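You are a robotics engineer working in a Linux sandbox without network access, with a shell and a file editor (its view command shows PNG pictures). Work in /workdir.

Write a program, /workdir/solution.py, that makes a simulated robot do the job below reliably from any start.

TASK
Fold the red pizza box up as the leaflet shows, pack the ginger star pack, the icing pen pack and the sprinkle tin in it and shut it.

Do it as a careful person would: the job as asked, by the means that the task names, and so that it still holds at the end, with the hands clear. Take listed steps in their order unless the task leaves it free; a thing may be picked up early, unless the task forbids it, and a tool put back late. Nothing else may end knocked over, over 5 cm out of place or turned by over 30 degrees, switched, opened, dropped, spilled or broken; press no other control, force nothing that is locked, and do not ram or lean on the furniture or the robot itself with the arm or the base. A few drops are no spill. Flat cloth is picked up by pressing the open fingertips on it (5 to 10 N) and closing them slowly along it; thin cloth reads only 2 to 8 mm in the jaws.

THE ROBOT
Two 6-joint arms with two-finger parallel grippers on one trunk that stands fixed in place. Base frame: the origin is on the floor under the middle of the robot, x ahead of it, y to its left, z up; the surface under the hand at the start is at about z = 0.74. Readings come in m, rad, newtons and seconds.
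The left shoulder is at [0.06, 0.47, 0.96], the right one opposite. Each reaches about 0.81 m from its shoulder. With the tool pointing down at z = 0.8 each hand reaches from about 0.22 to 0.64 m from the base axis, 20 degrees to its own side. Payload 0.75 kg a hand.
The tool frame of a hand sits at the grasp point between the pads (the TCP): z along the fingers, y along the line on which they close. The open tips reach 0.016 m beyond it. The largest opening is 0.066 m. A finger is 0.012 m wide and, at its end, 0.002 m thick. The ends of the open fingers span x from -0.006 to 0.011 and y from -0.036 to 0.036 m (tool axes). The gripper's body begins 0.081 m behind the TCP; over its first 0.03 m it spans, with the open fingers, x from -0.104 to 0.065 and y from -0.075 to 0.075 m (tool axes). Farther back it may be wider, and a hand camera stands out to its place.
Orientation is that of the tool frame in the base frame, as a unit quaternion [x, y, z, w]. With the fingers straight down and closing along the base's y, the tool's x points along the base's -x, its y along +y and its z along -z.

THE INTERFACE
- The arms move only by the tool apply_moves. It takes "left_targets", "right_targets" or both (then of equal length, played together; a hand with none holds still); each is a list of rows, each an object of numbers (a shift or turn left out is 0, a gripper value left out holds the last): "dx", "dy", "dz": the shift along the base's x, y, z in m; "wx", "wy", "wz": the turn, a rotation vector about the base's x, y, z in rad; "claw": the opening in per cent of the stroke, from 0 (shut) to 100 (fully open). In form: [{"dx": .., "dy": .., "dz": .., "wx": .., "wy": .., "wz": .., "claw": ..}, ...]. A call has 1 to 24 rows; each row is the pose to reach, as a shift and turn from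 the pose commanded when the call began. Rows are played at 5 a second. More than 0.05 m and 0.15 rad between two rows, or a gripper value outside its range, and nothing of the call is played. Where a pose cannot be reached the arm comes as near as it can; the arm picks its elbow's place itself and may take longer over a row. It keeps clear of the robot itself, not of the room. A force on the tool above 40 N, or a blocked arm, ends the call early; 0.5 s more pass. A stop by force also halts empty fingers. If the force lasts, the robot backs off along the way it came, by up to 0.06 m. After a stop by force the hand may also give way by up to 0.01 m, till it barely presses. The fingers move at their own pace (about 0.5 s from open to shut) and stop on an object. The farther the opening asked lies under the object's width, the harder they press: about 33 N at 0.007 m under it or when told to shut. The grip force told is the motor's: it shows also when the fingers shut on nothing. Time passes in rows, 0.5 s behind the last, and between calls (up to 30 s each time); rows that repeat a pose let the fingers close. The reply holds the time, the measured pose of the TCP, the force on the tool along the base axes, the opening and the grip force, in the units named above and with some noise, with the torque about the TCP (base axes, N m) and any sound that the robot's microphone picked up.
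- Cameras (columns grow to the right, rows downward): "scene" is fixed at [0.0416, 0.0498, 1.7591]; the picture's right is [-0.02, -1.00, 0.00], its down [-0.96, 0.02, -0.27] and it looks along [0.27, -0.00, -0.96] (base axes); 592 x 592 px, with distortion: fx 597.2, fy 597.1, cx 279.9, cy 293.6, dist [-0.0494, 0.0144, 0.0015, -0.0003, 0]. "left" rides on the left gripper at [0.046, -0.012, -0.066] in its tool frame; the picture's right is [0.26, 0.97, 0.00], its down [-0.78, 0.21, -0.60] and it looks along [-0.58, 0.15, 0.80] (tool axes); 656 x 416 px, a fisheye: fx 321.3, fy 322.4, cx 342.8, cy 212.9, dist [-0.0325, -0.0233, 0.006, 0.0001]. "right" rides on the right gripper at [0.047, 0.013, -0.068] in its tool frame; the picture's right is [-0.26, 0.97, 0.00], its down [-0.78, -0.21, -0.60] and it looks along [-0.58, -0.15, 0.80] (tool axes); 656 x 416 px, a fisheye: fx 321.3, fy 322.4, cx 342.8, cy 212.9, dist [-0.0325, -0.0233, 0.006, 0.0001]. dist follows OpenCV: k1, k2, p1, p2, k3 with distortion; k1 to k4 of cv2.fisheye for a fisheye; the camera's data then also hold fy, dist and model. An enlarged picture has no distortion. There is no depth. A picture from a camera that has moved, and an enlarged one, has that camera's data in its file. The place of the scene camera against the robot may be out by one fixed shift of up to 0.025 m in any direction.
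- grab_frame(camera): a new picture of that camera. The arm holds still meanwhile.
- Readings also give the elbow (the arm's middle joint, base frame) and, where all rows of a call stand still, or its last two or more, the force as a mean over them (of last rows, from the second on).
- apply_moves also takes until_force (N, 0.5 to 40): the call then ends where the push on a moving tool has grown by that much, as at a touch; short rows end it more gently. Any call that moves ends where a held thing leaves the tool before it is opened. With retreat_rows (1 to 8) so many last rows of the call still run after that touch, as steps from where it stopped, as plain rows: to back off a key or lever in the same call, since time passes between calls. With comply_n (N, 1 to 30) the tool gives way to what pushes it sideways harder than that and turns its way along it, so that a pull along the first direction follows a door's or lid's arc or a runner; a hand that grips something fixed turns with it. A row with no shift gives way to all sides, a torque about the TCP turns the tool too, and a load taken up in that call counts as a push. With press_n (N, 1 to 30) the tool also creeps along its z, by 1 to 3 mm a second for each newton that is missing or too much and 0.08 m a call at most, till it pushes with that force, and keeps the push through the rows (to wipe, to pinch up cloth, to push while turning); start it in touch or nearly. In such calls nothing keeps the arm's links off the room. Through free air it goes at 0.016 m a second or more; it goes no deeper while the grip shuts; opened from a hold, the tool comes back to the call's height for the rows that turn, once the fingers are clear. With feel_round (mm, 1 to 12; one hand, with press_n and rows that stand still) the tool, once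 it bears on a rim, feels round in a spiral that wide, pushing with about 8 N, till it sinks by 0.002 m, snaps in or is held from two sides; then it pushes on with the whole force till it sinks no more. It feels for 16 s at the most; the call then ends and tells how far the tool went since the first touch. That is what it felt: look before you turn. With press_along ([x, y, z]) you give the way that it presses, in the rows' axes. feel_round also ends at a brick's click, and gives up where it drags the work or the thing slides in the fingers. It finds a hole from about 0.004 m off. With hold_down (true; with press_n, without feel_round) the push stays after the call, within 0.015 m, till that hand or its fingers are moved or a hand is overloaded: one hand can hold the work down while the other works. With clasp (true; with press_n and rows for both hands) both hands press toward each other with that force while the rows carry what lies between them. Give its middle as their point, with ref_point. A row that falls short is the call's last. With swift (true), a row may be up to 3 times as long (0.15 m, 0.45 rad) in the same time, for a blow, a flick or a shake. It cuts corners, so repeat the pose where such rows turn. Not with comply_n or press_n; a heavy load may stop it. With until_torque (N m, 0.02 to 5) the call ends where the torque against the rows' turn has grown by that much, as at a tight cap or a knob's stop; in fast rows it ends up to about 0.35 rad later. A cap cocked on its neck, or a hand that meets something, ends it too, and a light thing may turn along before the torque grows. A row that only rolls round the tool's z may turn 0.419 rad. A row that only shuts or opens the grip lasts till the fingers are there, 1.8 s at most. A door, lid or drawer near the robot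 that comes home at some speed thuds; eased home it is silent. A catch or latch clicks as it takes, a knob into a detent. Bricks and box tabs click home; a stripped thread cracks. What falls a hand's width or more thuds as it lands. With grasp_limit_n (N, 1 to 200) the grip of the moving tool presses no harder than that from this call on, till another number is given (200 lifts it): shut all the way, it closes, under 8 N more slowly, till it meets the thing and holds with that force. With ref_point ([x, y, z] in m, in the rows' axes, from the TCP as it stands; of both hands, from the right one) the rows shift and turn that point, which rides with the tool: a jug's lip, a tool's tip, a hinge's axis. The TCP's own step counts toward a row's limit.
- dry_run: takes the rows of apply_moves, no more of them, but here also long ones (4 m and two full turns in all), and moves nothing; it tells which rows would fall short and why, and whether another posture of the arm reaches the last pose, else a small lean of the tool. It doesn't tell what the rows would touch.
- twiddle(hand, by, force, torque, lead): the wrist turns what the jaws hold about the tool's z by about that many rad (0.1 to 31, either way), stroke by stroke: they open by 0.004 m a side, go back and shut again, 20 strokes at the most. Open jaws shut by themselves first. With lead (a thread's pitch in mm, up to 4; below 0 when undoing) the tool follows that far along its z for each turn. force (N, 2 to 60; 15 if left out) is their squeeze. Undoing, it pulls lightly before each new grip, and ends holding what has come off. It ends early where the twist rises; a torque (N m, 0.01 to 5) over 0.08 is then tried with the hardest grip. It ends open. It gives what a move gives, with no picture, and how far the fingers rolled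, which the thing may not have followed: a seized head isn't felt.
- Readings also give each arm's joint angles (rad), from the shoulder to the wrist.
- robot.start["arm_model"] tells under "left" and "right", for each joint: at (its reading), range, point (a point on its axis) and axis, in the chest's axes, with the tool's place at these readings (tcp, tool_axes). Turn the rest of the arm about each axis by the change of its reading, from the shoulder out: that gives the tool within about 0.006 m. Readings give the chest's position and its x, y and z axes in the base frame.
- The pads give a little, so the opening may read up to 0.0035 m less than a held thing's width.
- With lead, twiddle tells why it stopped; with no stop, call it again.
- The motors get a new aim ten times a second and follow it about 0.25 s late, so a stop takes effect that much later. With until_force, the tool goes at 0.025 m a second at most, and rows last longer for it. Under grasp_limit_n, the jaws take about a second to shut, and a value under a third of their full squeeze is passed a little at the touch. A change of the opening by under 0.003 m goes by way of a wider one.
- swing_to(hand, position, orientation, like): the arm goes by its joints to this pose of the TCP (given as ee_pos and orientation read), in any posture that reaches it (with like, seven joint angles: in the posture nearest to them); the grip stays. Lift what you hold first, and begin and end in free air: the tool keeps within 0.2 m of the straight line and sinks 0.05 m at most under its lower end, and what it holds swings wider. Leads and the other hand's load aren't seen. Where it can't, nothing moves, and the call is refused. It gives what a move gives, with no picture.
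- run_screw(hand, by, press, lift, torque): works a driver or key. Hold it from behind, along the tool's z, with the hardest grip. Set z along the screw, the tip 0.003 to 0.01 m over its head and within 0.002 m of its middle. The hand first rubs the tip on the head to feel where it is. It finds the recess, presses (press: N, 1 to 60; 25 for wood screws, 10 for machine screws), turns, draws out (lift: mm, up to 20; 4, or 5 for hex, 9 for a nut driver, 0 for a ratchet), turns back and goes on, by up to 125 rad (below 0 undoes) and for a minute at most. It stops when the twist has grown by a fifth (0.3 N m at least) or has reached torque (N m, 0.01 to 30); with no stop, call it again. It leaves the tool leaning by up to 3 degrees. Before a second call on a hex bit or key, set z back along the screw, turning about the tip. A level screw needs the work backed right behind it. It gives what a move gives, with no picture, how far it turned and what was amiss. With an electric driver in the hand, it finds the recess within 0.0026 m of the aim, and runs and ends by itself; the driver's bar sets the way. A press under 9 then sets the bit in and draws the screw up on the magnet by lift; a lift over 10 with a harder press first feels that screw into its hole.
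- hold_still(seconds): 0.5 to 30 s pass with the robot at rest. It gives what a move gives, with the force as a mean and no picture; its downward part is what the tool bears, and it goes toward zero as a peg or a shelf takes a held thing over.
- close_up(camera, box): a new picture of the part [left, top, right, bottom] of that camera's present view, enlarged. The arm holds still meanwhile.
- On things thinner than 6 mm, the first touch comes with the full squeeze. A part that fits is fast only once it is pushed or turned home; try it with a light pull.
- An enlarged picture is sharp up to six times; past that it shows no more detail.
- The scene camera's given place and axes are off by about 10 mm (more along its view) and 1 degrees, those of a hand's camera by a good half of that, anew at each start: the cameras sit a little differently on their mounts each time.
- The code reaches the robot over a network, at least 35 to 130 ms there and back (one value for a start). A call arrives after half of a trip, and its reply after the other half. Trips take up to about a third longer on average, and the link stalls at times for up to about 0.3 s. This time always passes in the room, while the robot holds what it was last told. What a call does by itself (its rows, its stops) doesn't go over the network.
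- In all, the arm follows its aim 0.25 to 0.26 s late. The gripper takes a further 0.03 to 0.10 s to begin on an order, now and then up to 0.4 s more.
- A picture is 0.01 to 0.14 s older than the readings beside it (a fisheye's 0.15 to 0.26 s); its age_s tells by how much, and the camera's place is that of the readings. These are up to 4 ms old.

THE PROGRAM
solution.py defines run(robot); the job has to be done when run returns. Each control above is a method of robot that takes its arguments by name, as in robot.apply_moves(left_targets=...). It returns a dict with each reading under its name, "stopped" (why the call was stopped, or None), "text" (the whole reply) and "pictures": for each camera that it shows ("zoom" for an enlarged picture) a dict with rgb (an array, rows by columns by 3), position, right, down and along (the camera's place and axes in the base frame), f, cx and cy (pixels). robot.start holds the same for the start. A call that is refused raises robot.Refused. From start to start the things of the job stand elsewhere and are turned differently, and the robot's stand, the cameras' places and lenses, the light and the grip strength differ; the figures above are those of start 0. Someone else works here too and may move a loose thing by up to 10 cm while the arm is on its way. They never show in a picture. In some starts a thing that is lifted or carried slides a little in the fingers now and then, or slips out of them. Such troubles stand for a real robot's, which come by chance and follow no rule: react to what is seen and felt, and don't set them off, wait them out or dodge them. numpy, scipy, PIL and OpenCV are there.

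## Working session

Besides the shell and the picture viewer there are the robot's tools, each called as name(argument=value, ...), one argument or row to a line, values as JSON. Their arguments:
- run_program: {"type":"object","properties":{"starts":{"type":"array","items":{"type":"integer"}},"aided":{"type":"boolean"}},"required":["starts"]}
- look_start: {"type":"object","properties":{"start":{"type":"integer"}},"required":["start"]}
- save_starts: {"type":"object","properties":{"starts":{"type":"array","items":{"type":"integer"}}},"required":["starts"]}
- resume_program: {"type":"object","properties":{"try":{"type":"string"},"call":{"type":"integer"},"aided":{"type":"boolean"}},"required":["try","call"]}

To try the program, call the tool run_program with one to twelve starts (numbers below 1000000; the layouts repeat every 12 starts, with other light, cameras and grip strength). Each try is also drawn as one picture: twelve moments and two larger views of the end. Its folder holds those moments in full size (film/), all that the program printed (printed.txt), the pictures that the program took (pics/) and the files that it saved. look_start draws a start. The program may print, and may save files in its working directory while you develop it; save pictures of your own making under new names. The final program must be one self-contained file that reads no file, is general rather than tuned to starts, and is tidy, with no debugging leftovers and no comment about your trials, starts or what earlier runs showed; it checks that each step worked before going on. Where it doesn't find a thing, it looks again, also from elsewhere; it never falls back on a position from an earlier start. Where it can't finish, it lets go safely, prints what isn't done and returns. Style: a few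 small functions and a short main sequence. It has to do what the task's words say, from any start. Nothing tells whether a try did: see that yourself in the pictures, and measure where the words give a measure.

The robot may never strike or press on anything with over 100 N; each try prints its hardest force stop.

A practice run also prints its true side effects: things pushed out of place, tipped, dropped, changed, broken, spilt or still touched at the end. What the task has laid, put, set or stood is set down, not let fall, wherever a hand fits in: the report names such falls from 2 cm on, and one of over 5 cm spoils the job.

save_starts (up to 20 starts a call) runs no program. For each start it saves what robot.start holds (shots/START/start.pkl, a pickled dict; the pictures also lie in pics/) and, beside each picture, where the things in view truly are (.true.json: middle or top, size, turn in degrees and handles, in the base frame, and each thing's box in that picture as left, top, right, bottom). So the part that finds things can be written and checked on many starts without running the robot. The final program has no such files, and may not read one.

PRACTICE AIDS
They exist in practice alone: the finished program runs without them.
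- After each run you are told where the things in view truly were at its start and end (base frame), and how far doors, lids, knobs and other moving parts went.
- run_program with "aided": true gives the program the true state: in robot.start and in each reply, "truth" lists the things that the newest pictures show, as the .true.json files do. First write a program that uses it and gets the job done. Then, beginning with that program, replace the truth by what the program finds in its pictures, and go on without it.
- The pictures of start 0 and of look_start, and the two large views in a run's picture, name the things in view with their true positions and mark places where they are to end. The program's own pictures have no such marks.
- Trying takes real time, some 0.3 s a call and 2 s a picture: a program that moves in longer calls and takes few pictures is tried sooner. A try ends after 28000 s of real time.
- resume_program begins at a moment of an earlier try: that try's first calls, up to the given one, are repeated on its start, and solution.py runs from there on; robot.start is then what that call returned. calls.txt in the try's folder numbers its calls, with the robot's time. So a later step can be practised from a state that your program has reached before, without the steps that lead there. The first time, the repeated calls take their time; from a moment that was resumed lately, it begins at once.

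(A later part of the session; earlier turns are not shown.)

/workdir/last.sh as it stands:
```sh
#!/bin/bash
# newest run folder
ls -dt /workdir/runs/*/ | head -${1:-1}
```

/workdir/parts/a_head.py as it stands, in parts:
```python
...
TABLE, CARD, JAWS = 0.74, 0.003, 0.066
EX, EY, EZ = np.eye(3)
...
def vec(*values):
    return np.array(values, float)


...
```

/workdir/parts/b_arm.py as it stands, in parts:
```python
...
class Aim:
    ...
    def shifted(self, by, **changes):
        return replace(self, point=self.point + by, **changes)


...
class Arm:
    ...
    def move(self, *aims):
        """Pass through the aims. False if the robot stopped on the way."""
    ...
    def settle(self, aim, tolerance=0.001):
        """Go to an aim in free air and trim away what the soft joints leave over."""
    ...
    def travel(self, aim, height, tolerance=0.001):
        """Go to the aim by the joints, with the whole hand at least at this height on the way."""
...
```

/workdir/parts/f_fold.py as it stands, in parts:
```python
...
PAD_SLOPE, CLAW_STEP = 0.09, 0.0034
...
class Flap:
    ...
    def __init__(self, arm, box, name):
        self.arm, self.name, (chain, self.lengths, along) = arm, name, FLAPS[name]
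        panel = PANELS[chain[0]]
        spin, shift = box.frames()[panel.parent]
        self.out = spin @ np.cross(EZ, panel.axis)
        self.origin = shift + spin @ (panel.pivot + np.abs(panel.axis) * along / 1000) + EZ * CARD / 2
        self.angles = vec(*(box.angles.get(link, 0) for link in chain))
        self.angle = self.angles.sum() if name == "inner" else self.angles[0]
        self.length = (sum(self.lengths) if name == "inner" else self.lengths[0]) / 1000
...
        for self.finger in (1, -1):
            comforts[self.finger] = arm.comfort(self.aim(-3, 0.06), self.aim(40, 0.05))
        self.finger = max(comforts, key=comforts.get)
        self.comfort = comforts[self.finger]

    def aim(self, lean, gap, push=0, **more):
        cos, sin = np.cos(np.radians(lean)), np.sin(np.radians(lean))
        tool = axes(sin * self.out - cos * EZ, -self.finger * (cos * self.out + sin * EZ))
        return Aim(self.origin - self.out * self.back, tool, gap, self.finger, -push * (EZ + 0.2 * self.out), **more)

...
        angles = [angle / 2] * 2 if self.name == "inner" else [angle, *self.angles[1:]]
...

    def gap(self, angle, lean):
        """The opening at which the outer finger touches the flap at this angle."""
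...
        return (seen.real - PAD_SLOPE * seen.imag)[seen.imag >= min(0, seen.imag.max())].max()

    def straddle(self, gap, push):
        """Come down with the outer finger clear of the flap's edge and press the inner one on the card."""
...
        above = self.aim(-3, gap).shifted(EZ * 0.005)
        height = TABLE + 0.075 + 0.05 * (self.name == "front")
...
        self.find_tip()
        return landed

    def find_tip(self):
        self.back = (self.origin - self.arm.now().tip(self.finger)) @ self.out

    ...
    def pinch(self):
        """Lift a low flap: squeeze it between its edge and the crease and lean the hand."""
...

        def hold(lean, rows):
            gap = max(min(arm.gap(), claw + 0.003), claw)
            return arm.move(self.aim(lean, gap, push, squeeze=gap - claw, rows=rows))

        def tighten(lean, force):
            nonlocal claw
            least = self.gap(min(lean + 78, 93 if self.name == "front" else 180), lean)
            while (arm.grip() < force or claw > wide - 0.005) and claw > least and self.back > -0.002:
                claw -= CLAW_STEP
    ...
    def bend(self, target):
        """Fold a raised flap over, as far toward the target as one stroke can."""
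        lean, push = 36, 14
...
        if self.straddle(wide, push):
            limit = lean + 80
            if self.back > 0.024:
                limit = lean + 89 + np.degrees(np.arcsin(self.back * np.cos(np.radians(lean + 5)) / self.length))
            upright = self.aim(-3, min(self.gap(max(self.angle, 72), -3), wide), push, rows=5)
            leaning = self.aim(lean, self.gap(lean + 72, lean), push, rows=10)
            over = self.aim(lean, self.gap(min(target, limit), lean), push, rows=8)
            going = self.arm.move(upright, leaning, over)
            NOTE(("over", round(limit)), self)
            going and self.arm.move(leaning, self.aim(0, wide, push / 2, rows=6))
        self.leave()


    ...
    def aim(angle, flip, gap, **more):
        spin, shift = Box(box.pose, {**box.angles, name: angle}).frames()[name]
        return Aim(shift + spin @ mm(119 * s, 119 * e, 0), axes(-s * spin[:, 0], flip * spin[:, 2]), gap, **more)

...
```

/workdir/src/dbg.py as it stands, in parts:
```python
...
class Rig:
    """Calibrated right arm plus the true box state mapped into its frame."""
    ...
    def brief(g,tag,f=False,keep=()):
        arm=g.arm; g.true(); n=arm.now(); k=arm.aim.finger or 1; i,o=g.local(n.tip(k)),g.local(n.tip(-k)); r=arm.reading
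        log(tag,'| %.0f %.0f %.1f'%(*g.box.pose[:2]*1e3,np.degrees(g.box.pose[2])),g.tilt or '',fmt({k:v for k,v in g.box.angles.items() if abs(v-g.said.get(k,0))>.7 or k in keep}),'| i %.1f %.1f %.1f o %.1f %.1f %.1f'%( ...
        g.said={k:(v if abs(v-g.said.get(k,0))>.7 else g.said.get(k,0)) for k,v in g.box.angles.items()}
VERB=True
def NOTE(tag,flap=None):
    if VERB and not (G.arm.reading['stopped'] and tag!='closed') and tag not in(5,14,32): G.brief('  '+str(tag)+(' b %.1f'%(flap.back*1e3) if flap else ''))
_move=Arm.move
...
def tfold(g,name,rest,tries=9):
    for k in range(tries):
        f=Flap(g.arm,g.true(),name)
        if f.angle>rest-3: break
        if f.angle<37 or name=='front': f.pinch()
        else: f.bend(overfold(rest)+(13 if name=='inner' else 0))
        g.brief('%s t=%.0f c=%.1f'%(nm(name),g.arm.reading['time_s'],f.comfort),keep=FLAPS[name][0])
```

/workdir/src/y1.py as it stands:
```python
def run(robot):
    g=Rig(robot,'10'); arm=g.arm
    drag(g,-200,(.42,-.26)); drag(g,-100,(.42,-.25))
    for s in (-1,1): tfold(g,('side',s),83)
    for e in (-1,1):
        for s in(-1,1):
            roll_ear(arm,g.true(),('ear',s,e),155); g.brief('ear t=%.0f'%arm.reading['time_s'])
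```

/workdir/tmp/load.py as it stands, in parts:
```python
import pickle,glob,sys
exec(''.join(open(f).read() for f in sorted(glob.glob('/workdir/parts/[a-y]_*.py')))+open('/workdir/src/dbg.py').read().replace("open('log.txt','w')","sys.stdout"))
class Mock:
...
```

```bash
cd /workdir; cat $(./last.sh)/log.txt
```

```text
dragged | 427 -221 3.9   | i -38.9 -241.4 22.6 o 27.1 -239.3 22.1 w 66.0 G 0.1   
dragged | 421 -251 3.5   | i -33.6 -104.2 21.9 o 32.3 -103.9 21.3 w 65.9 G 0.0   
  STOP stopped in row 1 (right hand): the force on the tool passed its limit at 40 N (the readings are from after the []
  closed b 1.3 | 425 -251 3.5  ear--=1 | i -137.8 -0.6 0.5 o -89.2 -0.5 2.8 w 48.6 G 5.6  stopped in row 1 (right hand): the force on the tool passed its limit at 40 N (the reading 
  5 b 1.3 | 425 -251 3.7   | i -137.8 -0.1 0.5 o -89.2 -0.1 2.8 w 48.6 G 5.6  stopped in row 1 (right hand): the force on the tool passed its limit at 40 N (the reading 
  14 b 1.3 | 425 -251 3.7   | i -137.8 -0.1 0.5 o -89.2 -0.1 2.8 w 48.6 G 5.6  stopped in row 1 (right hand): the force on the tool passed its limit at 40 N (the reading 
  22 b 1.3 | 425 -251 3.7   | i -137.8 -0.1 0.5 o -89.2 -0.1 2.8 w 48.6 G 5.6  stopped in row 1 (right hand): the force on the tool passed its limit at 40 N (the reading 
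side- t=48 c=0.9 | 425 -251 3.9   | i -135.3 3.5 65.2 o -86.8 3.3 68.1 w 48.6 G 0.1   
  closed b 5.8 | 423 -251 3.7   | i -73.7 0.1 2.4 o -133.7 -0.4 -0.2 w 60.1 G 10.2   
  5 b 5.8 | 423 -251 3.7  side-=9 | i -73.8 0.2 2.4 o -133.3 -0.3 7.4 w 59.7 G 8.8   
  14 b 5.8 | 423 -251 3.7  side-=19 | i -73.9 0.2 2.4 o -131.3 -0.5 16.5 w 59.1 G 7.4   
  22 b 5.8 | 423 -251 3.9  side-=5 | i -73.7 0.5 2.8 o -123.8 -0.5 21.9 w 53.6 G 0.1   
side- t=73 c=0.9 | 424 -251 3.7  side-=5 | i -72.1 -0.4 63.2 o -137.4 -1.2 72.4 w 66.1 G 0.0   
  closed b -0.9 | 421 -250 4.5   | i -79.5 -1.9 2.3 o -133.2 -1.2 -0.4 w 53.8 G 11.1   
  5 b -0.9 | 421 -250 4.7  side-=14 | i -79.3 -1.5 2.4 o -132.8 -0.9 7.0 w 53.7 G 10.6   
  14 b -0.9 | 421 -250 4.7  side-=23 | i -79.0 -1.3 2.4 o -130.9 -0.7 14.9 w 53.4 G 9.5   
  22 b -0.9 | 422 -250 4.9  side-=31 | i -79.9 -0.9 2.7 o -129.3 -0.2 21.9 w 53.0 G 8.6   
side- t=102 c=0.9 | 425 -249 4.7  side-=11 | i -79.5 -0.9 62.6 o -144.9 0.3 71.5 w 66.1 G 0.2   
  closed b 9.1 | 425 -249 4.9  side-=12 | i -72.4 0.5 2.1 o -131.3 0.4 -0.6 w 59.0 G 14.7   
  5 b 9.1 | 425 -249 5.1  side-=21 | i -72.4 0.8 2.3 o -130.5 1.0 7.3 w 58.3 G 12.8   
  14 b 9.1 | 426 -248 5.1  side-=32 | i -73.4 -0.2 2.5 o -129.1 -0.2 15.9 w 57.3 G 10.7   
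  23 b 9.1 | 426 -248 5.2  side-=42 | i -73.3 -0.0 2.7 o -125.3 0.1 23.9 w 56.2 G 7.9   
  32 b 8.8 | 426 -248 5.5  side-=52 | i -73.8 0.6 3.1 o -119.7 0.4 31.4 w 54.0 G 12.3   
  41 b 8.8 | 427 -248 5.7  side-=62 | i -74.6 0.9 3.6 o -114.4 0.8 37.4 w 52.2 G 13.0   
side- t=138 c=0.9 | 434 -249 5.5  side-=30 | i -72.8 0.2 59.6 o -135.7 1.1 79.4 w 66.0 G 0.0   
  STOP stopped in row 1 (right hand): the force on the tool passed its limit at 40 N (the readings are from after the []
  closed b 11.4 | 434 -249 5.5  side-=40 | i -118.0 1.5 0.3 o -71.8 1.4 2.8 w 46.3 G 4.2  stopped in row 1 (right hand): the force on the tool passed its limit at 40 N (the reading 
  5 b 11.4 | 434 -249 5.5   | i -118.0 1.5 0.3 o -71.8 1.4 2.8 w 46.3 G 4.2  stopped in row 1 (right hand): the force on the tool passed its limit at 40 N (the reading 
  14 b 11.4 | 435 -249 5.1  side-=34 | i -119.0 0.9 0.3 o -72.8 1.0 2.8 w 46.3 G 4.2  stopped in row 1 (right hand): the force on the tool passed its limit at 40 N (the reading 
  23 b 11.4 | 436 -249 4.9  side-=33 | i -120.0 0.5 0.3 o -73.8 0.8 2.8 w 46.3 G 4.2  stopped in row 1 (right hand): the force on the tool passed its limit at 40 N (the reading 
  32 b 11.4 | 437 -249 4.9   | i -121.0 0.6 0.3 o -74.8 0.9 2.8 w 46.3 G 4.2  stopped in row 1 (right hand): the force on the tool passed its limit at 40 N (the reading 
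  41 b 11.4 | 438 -249 4.9   | i -122.0 0.7 0.3 o -75.8 1.0 2.8 w 46.3 G 4.2  stopped in row 1 (right hand): the force on the tool passed its limit at 40 N (the reading 
side- t=158 c=1.0 | 445 -248 3.7  side-=30 | i -126.9 0.8 64.9 o -80.9 2.1 68.0 w 46.2 G 0.2   
  closed b 10.7 | 443 -248 3.9  side-=74 | i -68.8 1.5 2.0 o -89.7 1.5 0.9 w 20.9 G 2.2   
  5 b 12.3 | 447 -248 3.7  side-=82 | i -71.2 1.2 2.3 o -88.5 1.0 3.6 w 17.4 G 0.7   
  14 b 12.3 | 447 -248 3.9  side-=94 | i -70.9 1.4 2.4 o -86.1 1.3 6.0 w 15.7 G 0.2   
  23 b 12.3 | 447 -248 3.9  side-=103 | i -71.2 1.5 2.9 o -84.5 1.4 8.4 w 14.4 G 0.0   
  32 b 12.3 | 447 -248 3.9  side-=111 | i -70.6 1.6 3.3 o -82.4 1.4 10.4 w 13.8 G 0.0   
  41 b 12.3 | 448 -248 3.9  side-=120 | i -71.4 1.6 3.4 o -81.7 1.4 12.0 w 13.4 G 0.0   
side- t=198 c=1.1 | 452 -249 4.5  side-=64 | i -66.6 4.4 61.5 o -125.1 5.2 80.0 w 61.4 G 0.0   
  ('over', 166) b 46.3 | 472 -248 3.7  side-=119 | i -57.0 0.2 3.7 o -75.6 -0.3 17.3 w 23.0 G 0.1   
side- t=218 c=1.1 | 476 -248 3.7  side-=66 | i -58.6 0.6 63.6 o -124.5 -0.3 63.8 w 65.9 G 0.0   
  ('over', 168) b 48.0 | 506 -249 2.5  side-=19 | i -65.6 3.0 3.6 o -85.5 2.3 18.2 w 24.7 G 0.1   
side- t=249 c=0.9 | 507 -249 2.7  side-=18 | i -63.5 2.6 62.7 o -129.4 1.4 62.9 w 65.9 G 0.1   
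  closed b 7.1 | 504 -249 2.9   | i -71.4 -2.9 2.3 o -129.0 -2.2 -0.3 w 57.7 G 11.2   
  5 b 7.1 | 504 -249 3.1  side-=28 | i -71.6 -2.7 2.2 o -127.9 -2.0 6.9 w 56.5 G 9.8   
  14 b 7.1 | 505 -248 3.5  side-=39 | i -72.4 -3.1 2.6 o -126.2 -2.4 16.1 w 55.4 G 6.2   
  23 b 7.6 | 505 -248 3.5  side-=50 | i -72.0 -3.0 2.9 o -121.3 -2.5 23.6 w 53.5 G 11.0   
  32 b 7.6 | 505 -248 3.5  side-=60 | i -71.7 -2.6 3.2 o -115.8 -2.4 30.3 w 51.8 G 6.9   
  41 b 7.6 | 506 -248 3.7  side-=71 | i -73.0 -2.5 3.8 o -110.2 -2.1 35.7 w 49.0 G 12.8   
side- t=282 c=0.6 | 514 -247 3.7  side-=32 | i -72.4 -4.2 59.9 o -135.1 -2.9 80.0 w 65.9 G 0.0   
```

```bash
cd /workdir; python3 - <<'E'
s=open('parts/f_fold.py').read()
old=s[s.index('    def gap(self, angle, lean):'):s.index('    def find_tip')]
new='''    def underside(self, angle):
        """The flap's lower face at this angle, as complex numbers: outward from the crease, and up."""
        angles = [angle / 2] * 2 if self.name == "inner" else [angle, *self.angles[1:]]
        ways = np.exp(1j * np.radians(np.repeat(np.cumsum(angles), np.round(vec(*self.lengths) * 4).astype(int))))
        return np.cumsum(ways) / 4000 - 0.5j * CARD * (1 + ways)

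    def gap(self, angle, lean):
        """The opening at which the outer finger touches the flap at this angle."""
        seen = (self.underside(angle) + self.back) * np.exp(-1j * np.radians(lean))
        return (seen.real - PAD_SLOPE * seen.imag)[seen.imag >= min(0, seen.imag.max())].max()

    def straddle(self, gap, push):
        """Come down with the outer finger clear of the flap's edge and press the inner one on the card."""
        clear = self.out * max(self.back + self.width + 0.005 - gap, 0) * (self.angle > 4 or self.name == "front")
        above = self.aim(-3, gap).shifted(EZ * 0.005)
        height = TABLE + 0.075 + 0.05 * (self.name == "front")
        self.arm.travel(above.shifted(clear + EZ * 0.055), height) and self.arm.settle(above.shifted(clear))
        landed = self.arm.settle(above) and self.arm.move(self.aim(-3, gap, rows=2), self.aim(-3, gap, push))
        self.find_tip()
        return landed

'''
s=s.replace(old,new)
s=s.replace("""        self.back, comforts = 0.007, {}""","""        self.width, self.back, comforts = self.underside(self.angle).real.max(), 0.007, {}""")
old=s[s.index('        arm, push = self.arm, 24'):s.index('        def hold(')]
new='''        arm, push = self.arm, 22
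        self.back = np.clip(JAWS - 0.003 - self.width, 0.007, 0.011)
        claw = wide = min(self.back + self.width + 0.003 + 0.002 * (self.angle > 4), JAWS)

'''
s=s.replace(old,new)
s=s.replace("""        self.back = 0
        self.back = min(JAWS + 0.002 - self.gap(self.angle, -3), 0.88 * self.length)
        wide = min(self.gap(self.angle, -3) + 0.01, JAWS)
""","""        self.back = min(JAWS + 0.003 - self.width, 0.85 * self.length)
        wide = min(self.back + self.width + 0.012, JAWS)
""")
open('parts/f_fold.py','w').write(s)
s=open('src/dbg.py').read()
s=s.replace("def NOTE(tag,flap=None):\n    if VERB:","def NOTE(tag,flap=None):\n    if VERB and not (G.arm.reading['stopped'] and tag!='closed') and tag not in(5,14,32):")
s=s.replace("(r['stopped'] or '')[:90],[(k,str(r[k])[:60]) for k in r if 'reach' in k or 'sound' in k or 'heard' in k] or '')","'')")
open('src/dbg.py','w').write(s)
E
./mk.sh src/y1.py
```

```text
(no output)
```

run_program(
  starts=[10],
  aided=true,
)

```text
start 10: the program ran to its end; ended at 673 s after 588 calls; force stops 1, the hardest at 40 N; side effects: none; picture: runs/036_start10/film.png
truly, at the start (base frame, m): red pizza box middle [0.398, -0.049, 0.741], turned -174.0 degrees; ginger star pack middle [0.539, 0.25, 0.753], turned 175.0 degrees; red pizza box inside top [0.398, -0.05, 0.743], turned -174.0 degrees; icing pen pack middle [0.408, 0.267, 0.75], turned -91.0 degrees; sprinkle tin middle [0.32, 0.227, 0.753], turned 15.0 degrees; red pizza box right side middle [0.291, -0.06, 0.741], turned to -0.0 degrees (shut 90.0, open 0.0); red pizza box front wall middle [0.387, 0.064, 0.741], turned to -0.0 degrees (shut 90.0, open 0.0); red pizza box right front ear middle [0.279, 0.052, 0.741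], turned to -0.0 degrees (shut 90.0, open 0.0); red pizza box back wall middle [0.41, -0.161, 0.741], turned to -0.0 degrees (shut 90.0, open 0.0); red pizza box right back ear middle [0.302, -0.172, 0.741], turned to 0.0 degrees (shut 90.0, open 0.0); red pizza box wall top middle [0.384, 0.094, 0.741], turned to -0.0 degrees (shut 90.0, open 0.0); red pizza box left side middle [0.506, -0.038, 0.741], turned to -0.0 degrees (shut 90.0, open 0.0); red pizza box inner wall middle [0.381, 0.123, 0.741], turned to -0.0 degrees (shut 90.0, open 0.0); red pizza box left front ear middle [0.494, 0.074, 0.741], turned to -0.0 degrees (shut 90.0, open 0.0); red pizza box left back ear middle [0.517, -0.15, 0.741], turned to 0.0 degrees (shut 90.0, open 0.0); red pizza box lid middle [0.421, -0.269, 0.741], turned to 0.0 degrees (shut 90.0, open 0.0)
truly, at the end (base frame, m): red pizza box middle [0.427, -0.235, 0.742], turned -166.0 degrees; ginger star pack middle [0.539, 0.25, 0.753], turned 175.0 degrees; red pizza box inside top [0.427, -0.236, 0.743], turned -166.0 degrees; icing pen pack middle [0.408, 0.267, 0.75], turned -91.0 degrees; sprinkle tin middle [0.32, 0.227, 0.753], turned 15.0 degrees; red pizza box left front ear middle [0.461, -0.134, 0.773], turned to 78.0 degrees (shut 90.0, open 0.0); red pizza box left side middle [0.51, -0.214, 0.768], turned to 80.2 degrees (shut 90.0, open 0.0); red pizza box front wall middle [0.399, -0.125, 0.742], turned to 0.5 degrees (shut 90.0, open 0.0); red pizza box wall top middle [0.392, -0.096, 0.742], turned to -0.0 degrees (shut 90.0, open 0.0); red pizza box right front ear middle [0.349, -0.163, 0.773], turned to 79.7 degrees (shut 90.0, open 0.0); red pizza box inner wall middle [0.385, -0.067, 0.742], turned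 to -0.0 degrees (shut 90.0, open 0.0); red pizza box right side middle [0.343, -0.256, 0.768], turned to 79.9 degrees (shut 90.0, open 0.0); red pizza box left back ear middle [0.504, -0.306, 0.773], turned to 79.5 degrees (shut 90.0, open 0.0); red pizza box right back ear middle [0.393, -0.335, 0.773], turned to 78.0 degrees (shut 90.0, open 0.0); red pizza box back wall middle [0.455, -0.344, 0.742], turned to -0.1 degrees (shut 90.0, open 0.0); leaflet middle [0.729, -0.029, 0.873], turned -93.0 degrees
truly, parts that move: red pizza box right side turns from 90 (shut) to 0 (open) degrees: -0 at the start, -0 to 141.3 on the way, 79.9 at the end; red pizza box front wall turns from 90 (shut) to 0 (open) degrees: -0 at the start, -0 to 0.7 on the way, 0.5 at the end; red pizza box right front ear turns from 90 (shut) to 0 (open) degrees: -0 at the start, -12.6 to 152.7 on the way, 79.7 at the end; red pizza box back wall turns from 90 (shut) to 0 (open) degrees: -0 at the start, -0.9 to 0.7 on the way, -0.1 at the end; red pizza box right back ear turns from 90 (shut) to 0 (open) degrees: 0 at the start, -12.6 to 149.5 on the way, 78 at the end; red pizza box wall top turns from 90 (shut) to 0 (open) degrees: -0 at the start, -0.1 to -0 on the way, -0 at the end; red pizza box left side turns from 90 (shut) to 0 (open) degrees: -0 at the start, -0 to 140 on the way, 80.2 at the end; red pizza box inner wall turns from 90 (shut) to 0 (open) degrees: -0 at the start, -0.1 to -0 on the way, -0 at the end
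```

```bash
cd /workdir; cat $(./last.sh)/log.txt
```

```text
dragged | 426 -216 3.9   | i -34.9 -248.9 21.3 o 31.0 -247.2 21.4 w 65.9 G 0.0  
dragged | 420 -252 2.9   | i -32.6 -102.8 21.8 o 33.3 -101.5 21.5 w 65.9 G 0.1  
  STOP stopped in row 1 (right hand): the force on the tool passed its limit at 40 N (the readings are from after the []
  closed b 9.0 | 418 -252 3.5   | i -133.7 1.1 -0.2 o -72.1 0.4 2.5 w 61.6 G 6.2  
side- t=44 c=0.9 | 419 -252 3.1   | i -132.1 3.7 62.9 o -70.7 3.3 66.3 w 61.4 G 0.1  
  closed b -3.2 | 420 -252 3.5  side-=1 | i -85.7 0.6 2.4 o -133.4 0.6 0.0 w 47.8 G 5.8  
  22 b -3.2 | 421 -252 3.7  side-=25 | i -85.4 1.0 4.3 o -129.9 0.9 21.4 w 47.7 G 5.2  
side- t=75 c=0.9 | 423 -252 4.5  side-=6 | i -84.1 3.3 64.5 o -149.1 4.7 73.3 w 65.6 G 0.0  
  closed b 3.8 | 420 -252 4.9   | i -74.7 -1.2 2.4 o -132.8 -0.7 -0.3 w 58.1 G 14.4  
  23 b 3.8 | 421 -251 4.9  side-=35 | i -75.3 -2.3 2.8 o -127.8 -2.1 24.7 w 56.9 G 9.6  
  41 b 3.8 | 422 -251 5.5  side-=55 | i -75.7 -1.1 3.7 o -117.3 -0.7 38.8 w 54.4 G 8.8  
side- t=106 c=0.9 | 426 -250 5.5  side-=25 | i -70.6 -1.6 60.7 o -133.2 -0.6 80.6 w 65.7 G 0.1  
  closed b -2.8 | 422 -250 5.5  side-=28 | i -80.3 -2.3 2.6 o -124.7 -2.5 0.5 w 44.4 G 9.3  
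  23 b -2.8 | 423 -250 5.5  side-=55 | i -80.9 -2.3 2.7 o -120.8 -2.7 19.2 w 43.2 G 5.1  
  41 b -2.8 | 423 -250 5.7  side-=74 | i -80.7 -1.7 3.6 o -112.2 -2.2 30.4 w 41.3 G 2.0  
side- t=138 c=0.9 | 425 -249 6.1  side-=34 | i -74.3 0.1 61.5 o -136.1 0.8 80.8 w 64.7 G 0.1  
  closed b 0.5 | 419 -249 6.7  side-=70 | i -75.0 0.5 2.2 o -92.7 0.6 1.2 w 17.7 G 1.2  
  23 b 0.9 | 420 -249 6.7  side-=109 | i -75.3 0.6 2.9 o -81.4 0.6 5.4 w 6.5 G 0.6  
  41 b 0.9 | 421 -248 6.7  side-=128 | i -75.8 -0.1 3.4 o -79.3 -0.1 6.3 w 4.6 G 0.0  
side- t=182 c=0.9 | 427 -249 6.9  side-=68 | i -70.7 2.6 63.2 o -128.7 3.6 80.8 w 60.7 G 0.0  
  ('over', 163) b 43.2 | 427 -249 7.1  side-=141 ear-+=-13 ear--=-13 | i -41.6 -0.8 3.6 o -62.2 -0.8 18.7 w 25.5 G 6.1  
side- t=204 c=0.9 | 431 -248 6.9  side-=75 ear-+=-1 ear--=-1 | i -43.6 -2.1 62.6 o -109.4 -1.5 62.8 w 65.8 G 0.1  
  ('over', 165) b 45.3 | 434 -248 7.1  side-=140 ear-+=-11 ear--=-11 | i -40.9 0.3 3.9 o -61.9 0.2 19.3 w 26.1 G 5.4  
side- t=226 c=0.9 | 436 -250 6.9  side-=78 ear-+=-1 ear--=-1 | i -41.4 1.2 64.2 o -107.4 1.3 64.6 w 66.0 G 0.1  
  ('over', 164) b 44.6 | 440 -248 7.4  side-=139 ear-+=-8 ear--=-8 | i -42.5 0.7 3.8 o -62.9 0.5 18.5 w 25.2 G 4.7  
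side- t=246 c=1.0 | 443 -250 7.7  side-=79 ear-+=-1 | i -42.7 1.8 62.9 o -108.6 2.6 62.7 w 65.9 G 0.2  
  ('over', 166) b 46.0 | 447 -249 7.4  side-=140 ear-+=-9 ear--=-9 | i -41.0 0.5 3.8 o -62.6 0.2 19.4 w 26.6 G 3.4  
side- t=269 c=1.0 | 449 -250 7.7  side-=80 | i -41.0 2.3 62.1 o -106.6 2.1 61.9 w 65.6 G 0.2  
  closed b -1.5 | 438 -252 7.7   | i 94.2 0.8 2.4 o 134.3 0.5 0.4 w 40.1 G 12.1  
  22 b -1.5 | 432 -252 7.7   | i 95.2 0.6 3.0 o 126.4 0.0 14.6 w 33.3 G 0.0  
side+ t=304 c=0.1 | 435 -253 7.9  side-=79 | i 91.3 -0.4 57.2 o 156.3 -0.8 65.5 w 65.5 G 0.0  
  closed b -2.3 | 437 -252 7.7   | i 81.7 -1.3 2.2 o 134.6 -0.9 -0.4 w 53.0 G 10.0  
  22 b -2.3 | 436 -252 6.9  side+=25 | i 82.1 -0.7 3.1 o 130.5 -0.2 22.1 w 52.0 G 7.9  
side+ t=339 c=0.1 | 437 -251 7.4  side+=8 | i 76.9 -0.7 58.9 o 142.3 0.1 67.6 w 66.3 G 0.0  
  closed b 1.5 | 440 -250 6.9   | i 76.9 -0.3 2.2 o 133.9 0.6 -0.3 w 57.0 G 11.1  
  23 b 1.5 | 437 -250 5.9  side+=36 | i 76.5 0.2 3.1 o 127.8 1.0 24.1 w 55.4 G 7.1  
  41 b 4.3 | 430 -251 6.5  side+=50 | i 84.1 1.5 4.7 o 121.0 0.9 36.3 w 48.6 G 7.8  
side+ t=374 c=0.1 | 430 -251 6.7  side+=22 | i 75.3 0.1 60.2 o 138.3 1.1 80.0 w 66.2 G 0.0  
  closed b -3.5 | 436 -250 5.9   | i 78.8 0.6 2.3 o 129.4 1.3 -0.4 w 50.7 G 4.6  
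  23 b -3.5 | 434 -250 4.9  side+=50 | i 78.6 1.5 3.0 o 123.0 1.8 21.0 w 47.9 G 0.0  
  41 b -3.5 | 434 -250 4.9  side+=69 | i 78.8 1.8 3.7 o 114.4 0.9 34.0 w 46.8 G 0.0  
side+ t=408 c=0.1 | 436 -249 5.1  side+=34 | i 70.0 0.1 60.3 o 132.9 1.6 80.1 w 66.2 G 0.1  
  closed b 2.8 | 437 -248 4.7  side+=68 | i 77.6 0.8 2.3 o 95.2 0.8 1.4 w 17.6 G 2.0  
  23 b 8.6 | 427 -249 4.5  side+=100 | i 79.5 0.8 3.0 o 87.3 0.6 6.1 w 8.4 G 0.0  
  41 b 8.6 | 427 -249 4.2  side+=118 | i 79.2 1.9 3.5 o 85.2 1.8 8.5 w 7.8 G 0.1  
side+ t=449 c=0.2 | 427 -248 4.5  side+=63 | i 72.6 -0.8 60.4 o 130.5 -0.1 78.1 w 60.6 G 0.0  
  ('over', 161) b 41.7 | 424 -248 4.5  side+=138 ear++=-7 ear+-=-7 | i 45.0 -0.1 4.1 o 64.4 -0.5 18.4 w 24.1 G 4.8  
side+ t=476 c=0.2 | 421 -249 4.7  side+=72 | i 45.6 -1.2 60.2 o 111.6 -1.2 59.8 w 66.0 G 0.0  
  ('over', 166) b 45.8 | 419 -250 4.5  side-=78 side+=140 ear++=-9 ear+-=-9 | i 39.8 0.5 4.1 o 61.6 -0.1 20.0 w 27.0 G 5.8  
side+ t=503 c=0.2 | 416 -250 4.5  side+=77 ear++=-1 ear+-=-1 | i 40.2 -1.4 60.4 o 106.1 -1.2 59.9 w 65.9 G 0.1  
  ('over', 164) b 44.1 | 415 -250 4.1  side+=140 ear++=-10 ear+-=-10 | i 41.0 0.4 4.0 o 62.1 -0.1 19.6 w 26.2 G 5.1  
side+ t=527 c=0.2 | 412 -251 4.5  side+=79 ear++=-1 ear+-=-1 | i 40.8 -0.7 59.5 o 106.5 -0.9 59.4 w 65.7 G 0.1  
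  ('over', 164) b 44.1 | 409 -251 3.9  side+=139 ear++=-8 ear+-=-8 | i 42.0 -0.4 4.2 o 63.1 -0.7 19.6 w 26.1 G 6.1  
side+ t=551 c=0.2 | 407 -252 3.9  side+=80 ear++=-1 ear+-=-1 | i 42.2 0.5 62.5 o 107.8 1.1 62.5 w 65.6 G 0.1  
  gripped | 407 -252 3.9  ear--=-2 | i -88.5 -119.0 39.4 o -90.6 -118.9 39.0 w 2.1 G 24.0  
  rolled | 399 -245 8.7 1 side-=79 back=-1 ear--=150 | i -71.2 -52.5 44.1 o -69.4 -53.5 44.5 w 2.1 G 24.3  
ear t=585 | 396 -242 10.4  ear--=78 | i -58.7 -77.9 86.4 o -61.0 -98.1 86.0 w 20.3 G 0.1  
  gripped | 396 -241 10.7   | i 88.1 -118.2 37.8 o 90.0 -118.2 37.4 w 2.0 G 23.7  
  rolled | 399 -233 7.7  ear+-=152 | i 72.9 -52.6 40.9 o 71.2 -53.5 41.3 w 2.0 G 23.9  
ear t=614 | 399 -230 6.9  ear+-=80 | i 59.1 -77.7 82.4 o 61.0 -97.6 82.1 w 20.0 G 0.1  
  gripped | 401 -230 6.5   | i -90.2 120.4 40.7 o -88.3 120.4 41.1 w 2.0 G 24.1  
  rolled | 398 -233 3.9  side-=80 ear-+=153 | i -69.8 49.4 43.5 o -71.6 48.5 43.2 w 2.0 G 23.9  
ear t=642 | 397 -232 3.5  ear-+=80 | i -58.4 94.3 84.1 o -56.8 74.6 84.3 w 19.8 G 0.1  
  gripped | 397 -231 3.5  side+=79 | i 91.5 122.2 43.2 o 89.4 122.2 43.6 w 2.1 G 24.0  
  rolled | 415 -237 13.0 1 side+=81 ear++=146 | i 65.6 50.1 48.9 o 67.2 49.1 48.5 w 1.9 G 24.0  
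ear t=673 | 420 -235 13.7  side+=80 ear++=78 | i 54.2 94.3 86.7 o 52.3 74.0 86.9 w 20.4 G 0.1  
```

```bash
cd /workdir
tail -3 runs/036_start10/calls.txt
cat > src/y2.py <<'E'
def run(robot):
    g=Rig(robot,'10'); arm=g.arm
    g.brief('start')
    tfold(g,'inner',85,7)
    tfold(g,'front',45,4)
    robot.grab_frame(camera='right')
E
./mk.sh src/y2.py
```

```text
586 672.2 s apply_moves
587 673.2 s apply_moves
588 673.2 s grab_frame
```

resume_program(
  try="036_start10",
  call=588,
  aided=true,
)

```text
start 10: the program ran to its end; ended at 959 s after 307 calls; force stops 2, the hardest at 40 N; side effects: none; picture: runs/037_start10/film.png
truly, at the start (base frame, m): red pizza box middle [0.398, -0.049, 0.741], turned -174.0 degrees; ginger star pack middle [0.539, 0.25, 0.753], turned 175.0 degrees; red pizza box inside top [0.398, -0.05, 0.743], turned -174.0 degrees; icing pen pack middle [0.408, 0.267, 0.75], turned -91.0 degrees; sprinkle tin middle [0.32, 0.227, 0.753], turned 15.0 degrees; red pizza box right side middle [0.291, -0.06, 0.741], turned to -0.0 degrees (shut 90.0, open 0.0); red pizza box front wall middle [0.387, 0.064, 0.741], turned to -0.0 degrees (shut 90.0, open 0.0); red pizza box right front ear middle [0.279, 0.052, 0.741], turned to -0.0 degrees (shut 90.0, open 0.0); red pizza box back wall middle [0.41, -0.161, 0.741], turned to -0.0 degrees (shut 90.0, open 0.0); red pizza box right back ear middle [0.302, -0.172, 0.741], turned to 0.0 degrees (shut 90.0, open 0.0); red pizza box wall top middle [0.384, 0.094, 0.741], turned to -0.0 degrees (shut 90.0, open 0.0); red pizza box left side middle [0.506, -0.038, 0.741], turned to -0.0 degrees (shut 90.0, open 0.0); red pizza box inner wall middle [0.381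, 0.123, 0.741], turned to -0.0 degrees (shut 90.0, open 0.0); red pizza box left front ear middle [0.494, 0.074, 0.741], turned to -0.0 degrees (shut 90.0, open 0.0); red pizza box left back ear middle [0.517, -0.15, 0.741], turned to 0.0 degrees (shut 90.0, open 0.0); red pizza box lid middle [0.421, -0.269, 0.741], turned to 0.0 degrees (shut 90.0, open 0.0)
truly, at the end (base frame, m): red pizza box middle [0.394, -0.354, 0.742], turned -170.0 degrees; ginger star pack middle [0.539, 0.25, 0.753], turned 175.0 degrees; red pizza box inside top [0.394, -0.356, 0.743], turned -170.0 degrees; icing pen pack middle [0.408, 0.267, 0.75], turned -91.0 degrees; sprinkle tin middle [0.32, 0.227, 0.753], turned 15.0 degrees; red pizza box front wall middle [0.374, -0.243, 0.742], turned to 0.1 degrees (shut 90.0, open 0.0); red pizza box wall top middle [0.369, -0.213, 0.742], turned to -0.1 degrees (shut 90.0, open 0.0); red pizza box inner wall middle [0.364, -0.184, 0.742], turned to 0.5 degrees (shut 90.0, open 0.0); red pizza box left front ear middle [0.48, -0.224, 0.742], turned to 0.5 degrees (shut 90.0, open 0.0); red pizza box right front ear middle [0.268, -0.262, 0.742], turned to 0.2 degrees (shut 90.0, open 0.0); red pizza box left side middle [0.5, -0.335, 0.742], turned to 0.4 degrees (shut 90.0, open 0.0); red pizza box right side middle [0.287, -0.373, 0.742], turned to 0.1 degrees (shut 90.0, open 0.0); red pizza box back wall middle [0.413, -0.466, 0.742], turned to -0.1 degrees (shut 90.0, open 0.0); red pizza box left back ear middle [0.52, -0.446, 0.742], turned to 0.4 degrees (shut 90.0, open 0.0); red pizza box right back ear middle [0.307, -0.484, 0.742], turned to 0.1 degrees (shut 90.0, open 0.0); red pizza box lid middle [0.432, -0.572, 0.741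], turned to 0.1 degrees (shut 90.0, open 0.0)
truly, parts that move: red pizza box right side turns from 90 (shut) to 0 (open) degrees: -0 at the start, -0 to 7.3 on the way, 0.1 at the end; red pizza box front wall turns from 90 (shut) to 0 (open) degrees: -0 at the start, -0.6 to 0.2 on the way, 0.1 at the end; red pizza box right front ear turns from 90 (shut) to 0 (open) degrees: -0 at the start, -0 to 0.2 on the way, 0.2 at the end; red pizza box back wall turns from 90 (shut) to 0 (open) degrees: -0 at the start, -0.2 to 0.1 on the way, -0.1 at the end; red pizza box right back ear turns from 90 (shut) to 0 (open) degrees: 0 at the start, 0 to 0.4 on the way, 0.1 at the end; red pizza box wall top turns from 90 (shut) to 0 (open) degrees: -0 at the start, -0.8 to 13.5 on the way, -0.1 at the end; red pizza box left side turns from 90 (shut) to 0 (open) degrees: -0 at the start, -0.1 to 1 on the way, 0.4 at the end; red pizza box inner wall turns from 90 (shut) to 0 (open) degrees: -0 at the start, -0.6 to 14.3 on the way, 0.5 at the end
```

```bash
cd /workdir; ./last.sh; cat $(./last.sh)/log.txt
```

```text
/workdir/runs/037_start10/
start | 368 -287 5.5  ear++=1 | i 96.7 160.9 100.0 o 100.7 141.4 99.6 w 19.9 G 0.1  
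  closed b -4.0 | 368 -285 5.4   | i -1.4 141.5 2.6 o -1.3 196.5 -0.0 w 55.0 G 6.6  
  22 b -4.0 | 371 -287 5.9  top=11 inner=14 | i -3.2 142.0 3.0 o -4.0 192.7 22.8 w 54.4 G 6.9  
inner t=690 c=1.0 | 371 -287 5.7   | i -2.2 140.5 63.9 o -2.2 205.5 73.2 w 65.7 G 0.1  
  closed b -4.0 | 370 -283 5.7   | i 2.1 139.4 2.4 o 2.4 196.5 -0.3 w 57.1 G 3.9  
  22 b -4.0 | 372 -286 6.7  top=13 inner=12 | i 1.9 140.1 2.9 o 1.1 192.6 23.1 w 56.3 G 1.9  
inner t=717 c=1.1 | 372 -286 6.9  top=1 | i 2.6 139.3 64.4 o 3.8 204.2 73.5 w 65.6 G 0.1  
  closed b -2.2 | 372 -284 6.9   | i -0.6 139.7 2.6 o -0.5 197.1 -0.1 w 57.4 G 5.0  
  22 b -2.2 | 373 -284 6.9  top=13 inner=12 | i -1.7 140.0 3.1 o -3.2 192.3 23.4 w 56.2 G 2.6  
inner t=741 c=1.1 | 373 -284 6.9  top=1 | i 0.1 135.9 61.5 o 0.1 201.0 70.8 w 65.8 G 0.0  
  closed b -3.0 | 373 -283 6.9   | i -0.0 141.5 2.6 o 0.3 197.8 -0.3 w 56.4 G 0.9  
  22 b -3.0 | 373 -284 7.3  inner=1 | i 0.7 141.9 2.6 o -0.8 192.2 21.9 w 53.9 G 0.0  
inner t=769 c=1.1 | 373 -284 6.9  inner=1 | i 0.4 139.7 59.7 o 0.4 205.1 68.6 w 66.0 G 0.0  
  closed b -2.5 | 373 -281 7.5   | i 0.7 139.0 2.7 o 2.1 196.5 -0.2 w 57.6 G 4.1  
  22 b -2.5 | 375 -283 8.4  top=14 inner=13 | i 1.1 139.7 3.2 o 1.1 192.1 23.5 w 56.2 G 0.7  
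inner t=794 c=1.1 | 375 -284 7.9   | i -0.1 136.9 61.3 o 1.4 202.2 70.6 w 66.3 G 0.3  
  closed b -3.2 | 374 -283 7.9   | i 1.1 141.5 2.4 o 1.6 196.7 -0.2 w 55.2 G 8.6  
  22 b -3.2 | 377 -285 9.5  top=12 inner=14 | i 1.4 141.3 3.0 o 1.5 192.5 22.5 w 54.8 G 7.4  
inner t=824 c=1.1 | 377 -286 9.2   | i 1.1 139.2 61.6 o 2.5 204.5 70.4 w 65.9 G 0.0  
  STOP stopped in row 1 (right hand): the held thing left the tool; the commanded pose is now the measured one []
  closed b 5.4 | 378 -298 9.5  inner=2 | i 1.3 197.1 0.5 o 1.3 147.6 2.9 w 49.6 G 2.2  
inner t=844 c=1.2 | 378 -298 9.5  inner=1 | i 5.1 202.5 67.6 o 5.2 152.9 69.1 w 49.6 G 0.0  
  closed b -3.8 | 387 -349 9.5   | i 0.4 142.2 4.7 o 0.6 194.8 2.4 w 52.7 G 0.5  
  22 b -3.8 | 387 -349 9.5   | i 0.0 141.2 2.7 o -1.8 188.3 20.7 w 50.5 G 0.1  
front t=874 c=1.2 | 386 -350 9.5  top=1 | i -0.9 136.8 61.8 o -1.1 201.8 70.3 w 65.6 G 0.0  
  closed b -3.6 | 386 -350 9.5  top=-1 inner=1 | i -1.1 90.2 4.7 o -0.5 146.0 2.1 w 55.8 G 0.0  
  22 b -3.6 | 386 -350 9.5   | i -0.6 89.5 2.8 o -2.1 139.7 22.6 w 54.0 G 0.0  
front t=905 c=1.2 | 386 -351 9.5  top=-1 inner=1 | i -0.2 87.1 62.5 o 0.2 152.3 71.8 w 65.9 G 0.0  
  closed b -3.5 | 386 -351 9.5   | i 0.2 90.1 4.5 o 0.6 146.2 2.3 w 56.2 G 0.0  
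  22 b -3.5 | 386 -351 9.5   | i -0.1 89.6 2.7 o -1.6 139.8 22.4 w 53.9 G 0.1  
front t=930 c=1.2 | 386 -353 9.5  inner=1 | i -0.1 89.1 61.7 o -0.3 153.8 71.2 w 65.4 G 0.1  
  closed b -3.2 | 387 -353 9.5   | i 1.1 90.0 4.4 o 1.4 145.7 2.0 w 55.7 G 0.0  
  22 b -3.2 | 387 -354 9.7   | i 1.1 89.0 2.8 o -0.2 139.5 21.9 w 54.0 G 0.0  
front t=959 c=1.2 | 387 -354 9.7   | i 1.5 88.0 62.9 o 1.8 153.3 72.1 w 65.9 G 0.0  
```

```bash
cd /workdir; head -5 runs/037_start10/calls.txt; wc -l runs/03[67]_start10/calls.txt; paste <(cut -d' ' -f1,2,4 runs/036_start10/calls.txt) <(cut -d' ' -f1,2,4 runs/037_start10/calls.txt) | awk 'NR<30 || NR%60==0' ; ls runs/037_start10 runs/037_start10/film
```

```text
1 0.1 s grab_frame
2 5.6 s apply_moves
3 7.2 s apply_moves
4 8.1 s apply_moves
5 8.9 s apply_moves
  588 runs/036_start10/calls.txt
  895 runs/037_start10/calls.txt
 1483 total
1 0.1 grab_frame	1 0.1 grab_frame
2 5.6 apply_moves	2 5.6 apply_moves
3 7.2 apply_moves	3 7.2 apply_moves
4 8.2 apply_moves	4 8.1 apply_moves
5 8.9 apply_moves	5 8.9 apply_moves
6 9.7 apply_moves	6 9.7 apply_moves
7 10.7 apply_moves	7 10.7 apply_moves
8 13.7 apply_moves	8 13.7 apply_moves
9 14.9 apply_moves	9 14.9 apply_moves
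10 14.9 grab_frame	10 15.0 grab_frame
11 15.0 grab_frame	11 15.0 grab_frame
12 17.0 apply_moves	12 17.0 apply_moves
13 18.1 apply_moves	13 18.2 apply_moves
14 18.9 apply_moves	14 18.9 apply_moves
15 19.7 apply_moves	15 19.7 apply_moves
16 20.4 apply_moves	16 20.5 apply_moves
17 21.2 apply_moves	17 21.2 apply_moves
18 22.2 apply_moves	18 22.2 apply_moves
19 25.2 apply_moves	19 25.2 apply_moves
20 26.4 apply_moves	20 26.4 apply_moves
21 26.4 grab_frame	21 26.4 grab_frame
22 26.5 grab_frame	22 26.5 grab_frame
23 29.1 apply_moves	23 29.1 apply_moves
24 29.9 apply_moves	24 29.9 apply_moves
25 30.7 apply_moves	25 30.7 apply_moves
26 31.9 apply_moves	26 31.9 apply_moves
27 32.6 apply_moves	27 32.6 apply_moves
28 33.4 apply_moves	28 33.4 apply_moves
29 34.2 apply_moves	29 34.1 apply_moves
60 60.5 apply_moves	60 60.1 apply_moves
120 120.9 apply_moves	120 118.8 apply_moves
180 185.5 apply_moves	180 183.7 apply_moves
240 255.0 apply_moves	240 253.3 apply_moves
300 321.2 apply_moves	300 318.9 apply_moves
360 385.0 apply_moves	360 379.0 apply_moves
420 449.5 grab_frame	420 441.5 grab_frame
480 514.0 apply_moves	480 504.8 apply_moves
540 599.3 apply_moves	540 590.8 apply_moves
	600 673.5 apply_moves
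	660 730.4 grab_frame
	720 790.9 apply_moves
	780 844.6 grab_frame
	840 904.9 grab_frame
runs/037_start10:
calls.txt
film
film.png
log.txt
pics
printed.txt
solution.py

runs/037_start10/film:
00_0s.png
01_90s.png
02_346s.png
03_655s.png
04_717s.png
05_769s.png
06_819s.png
07_845s.png
08_894s.png
09_919s.png
10_954s.png
11_959s.png
```

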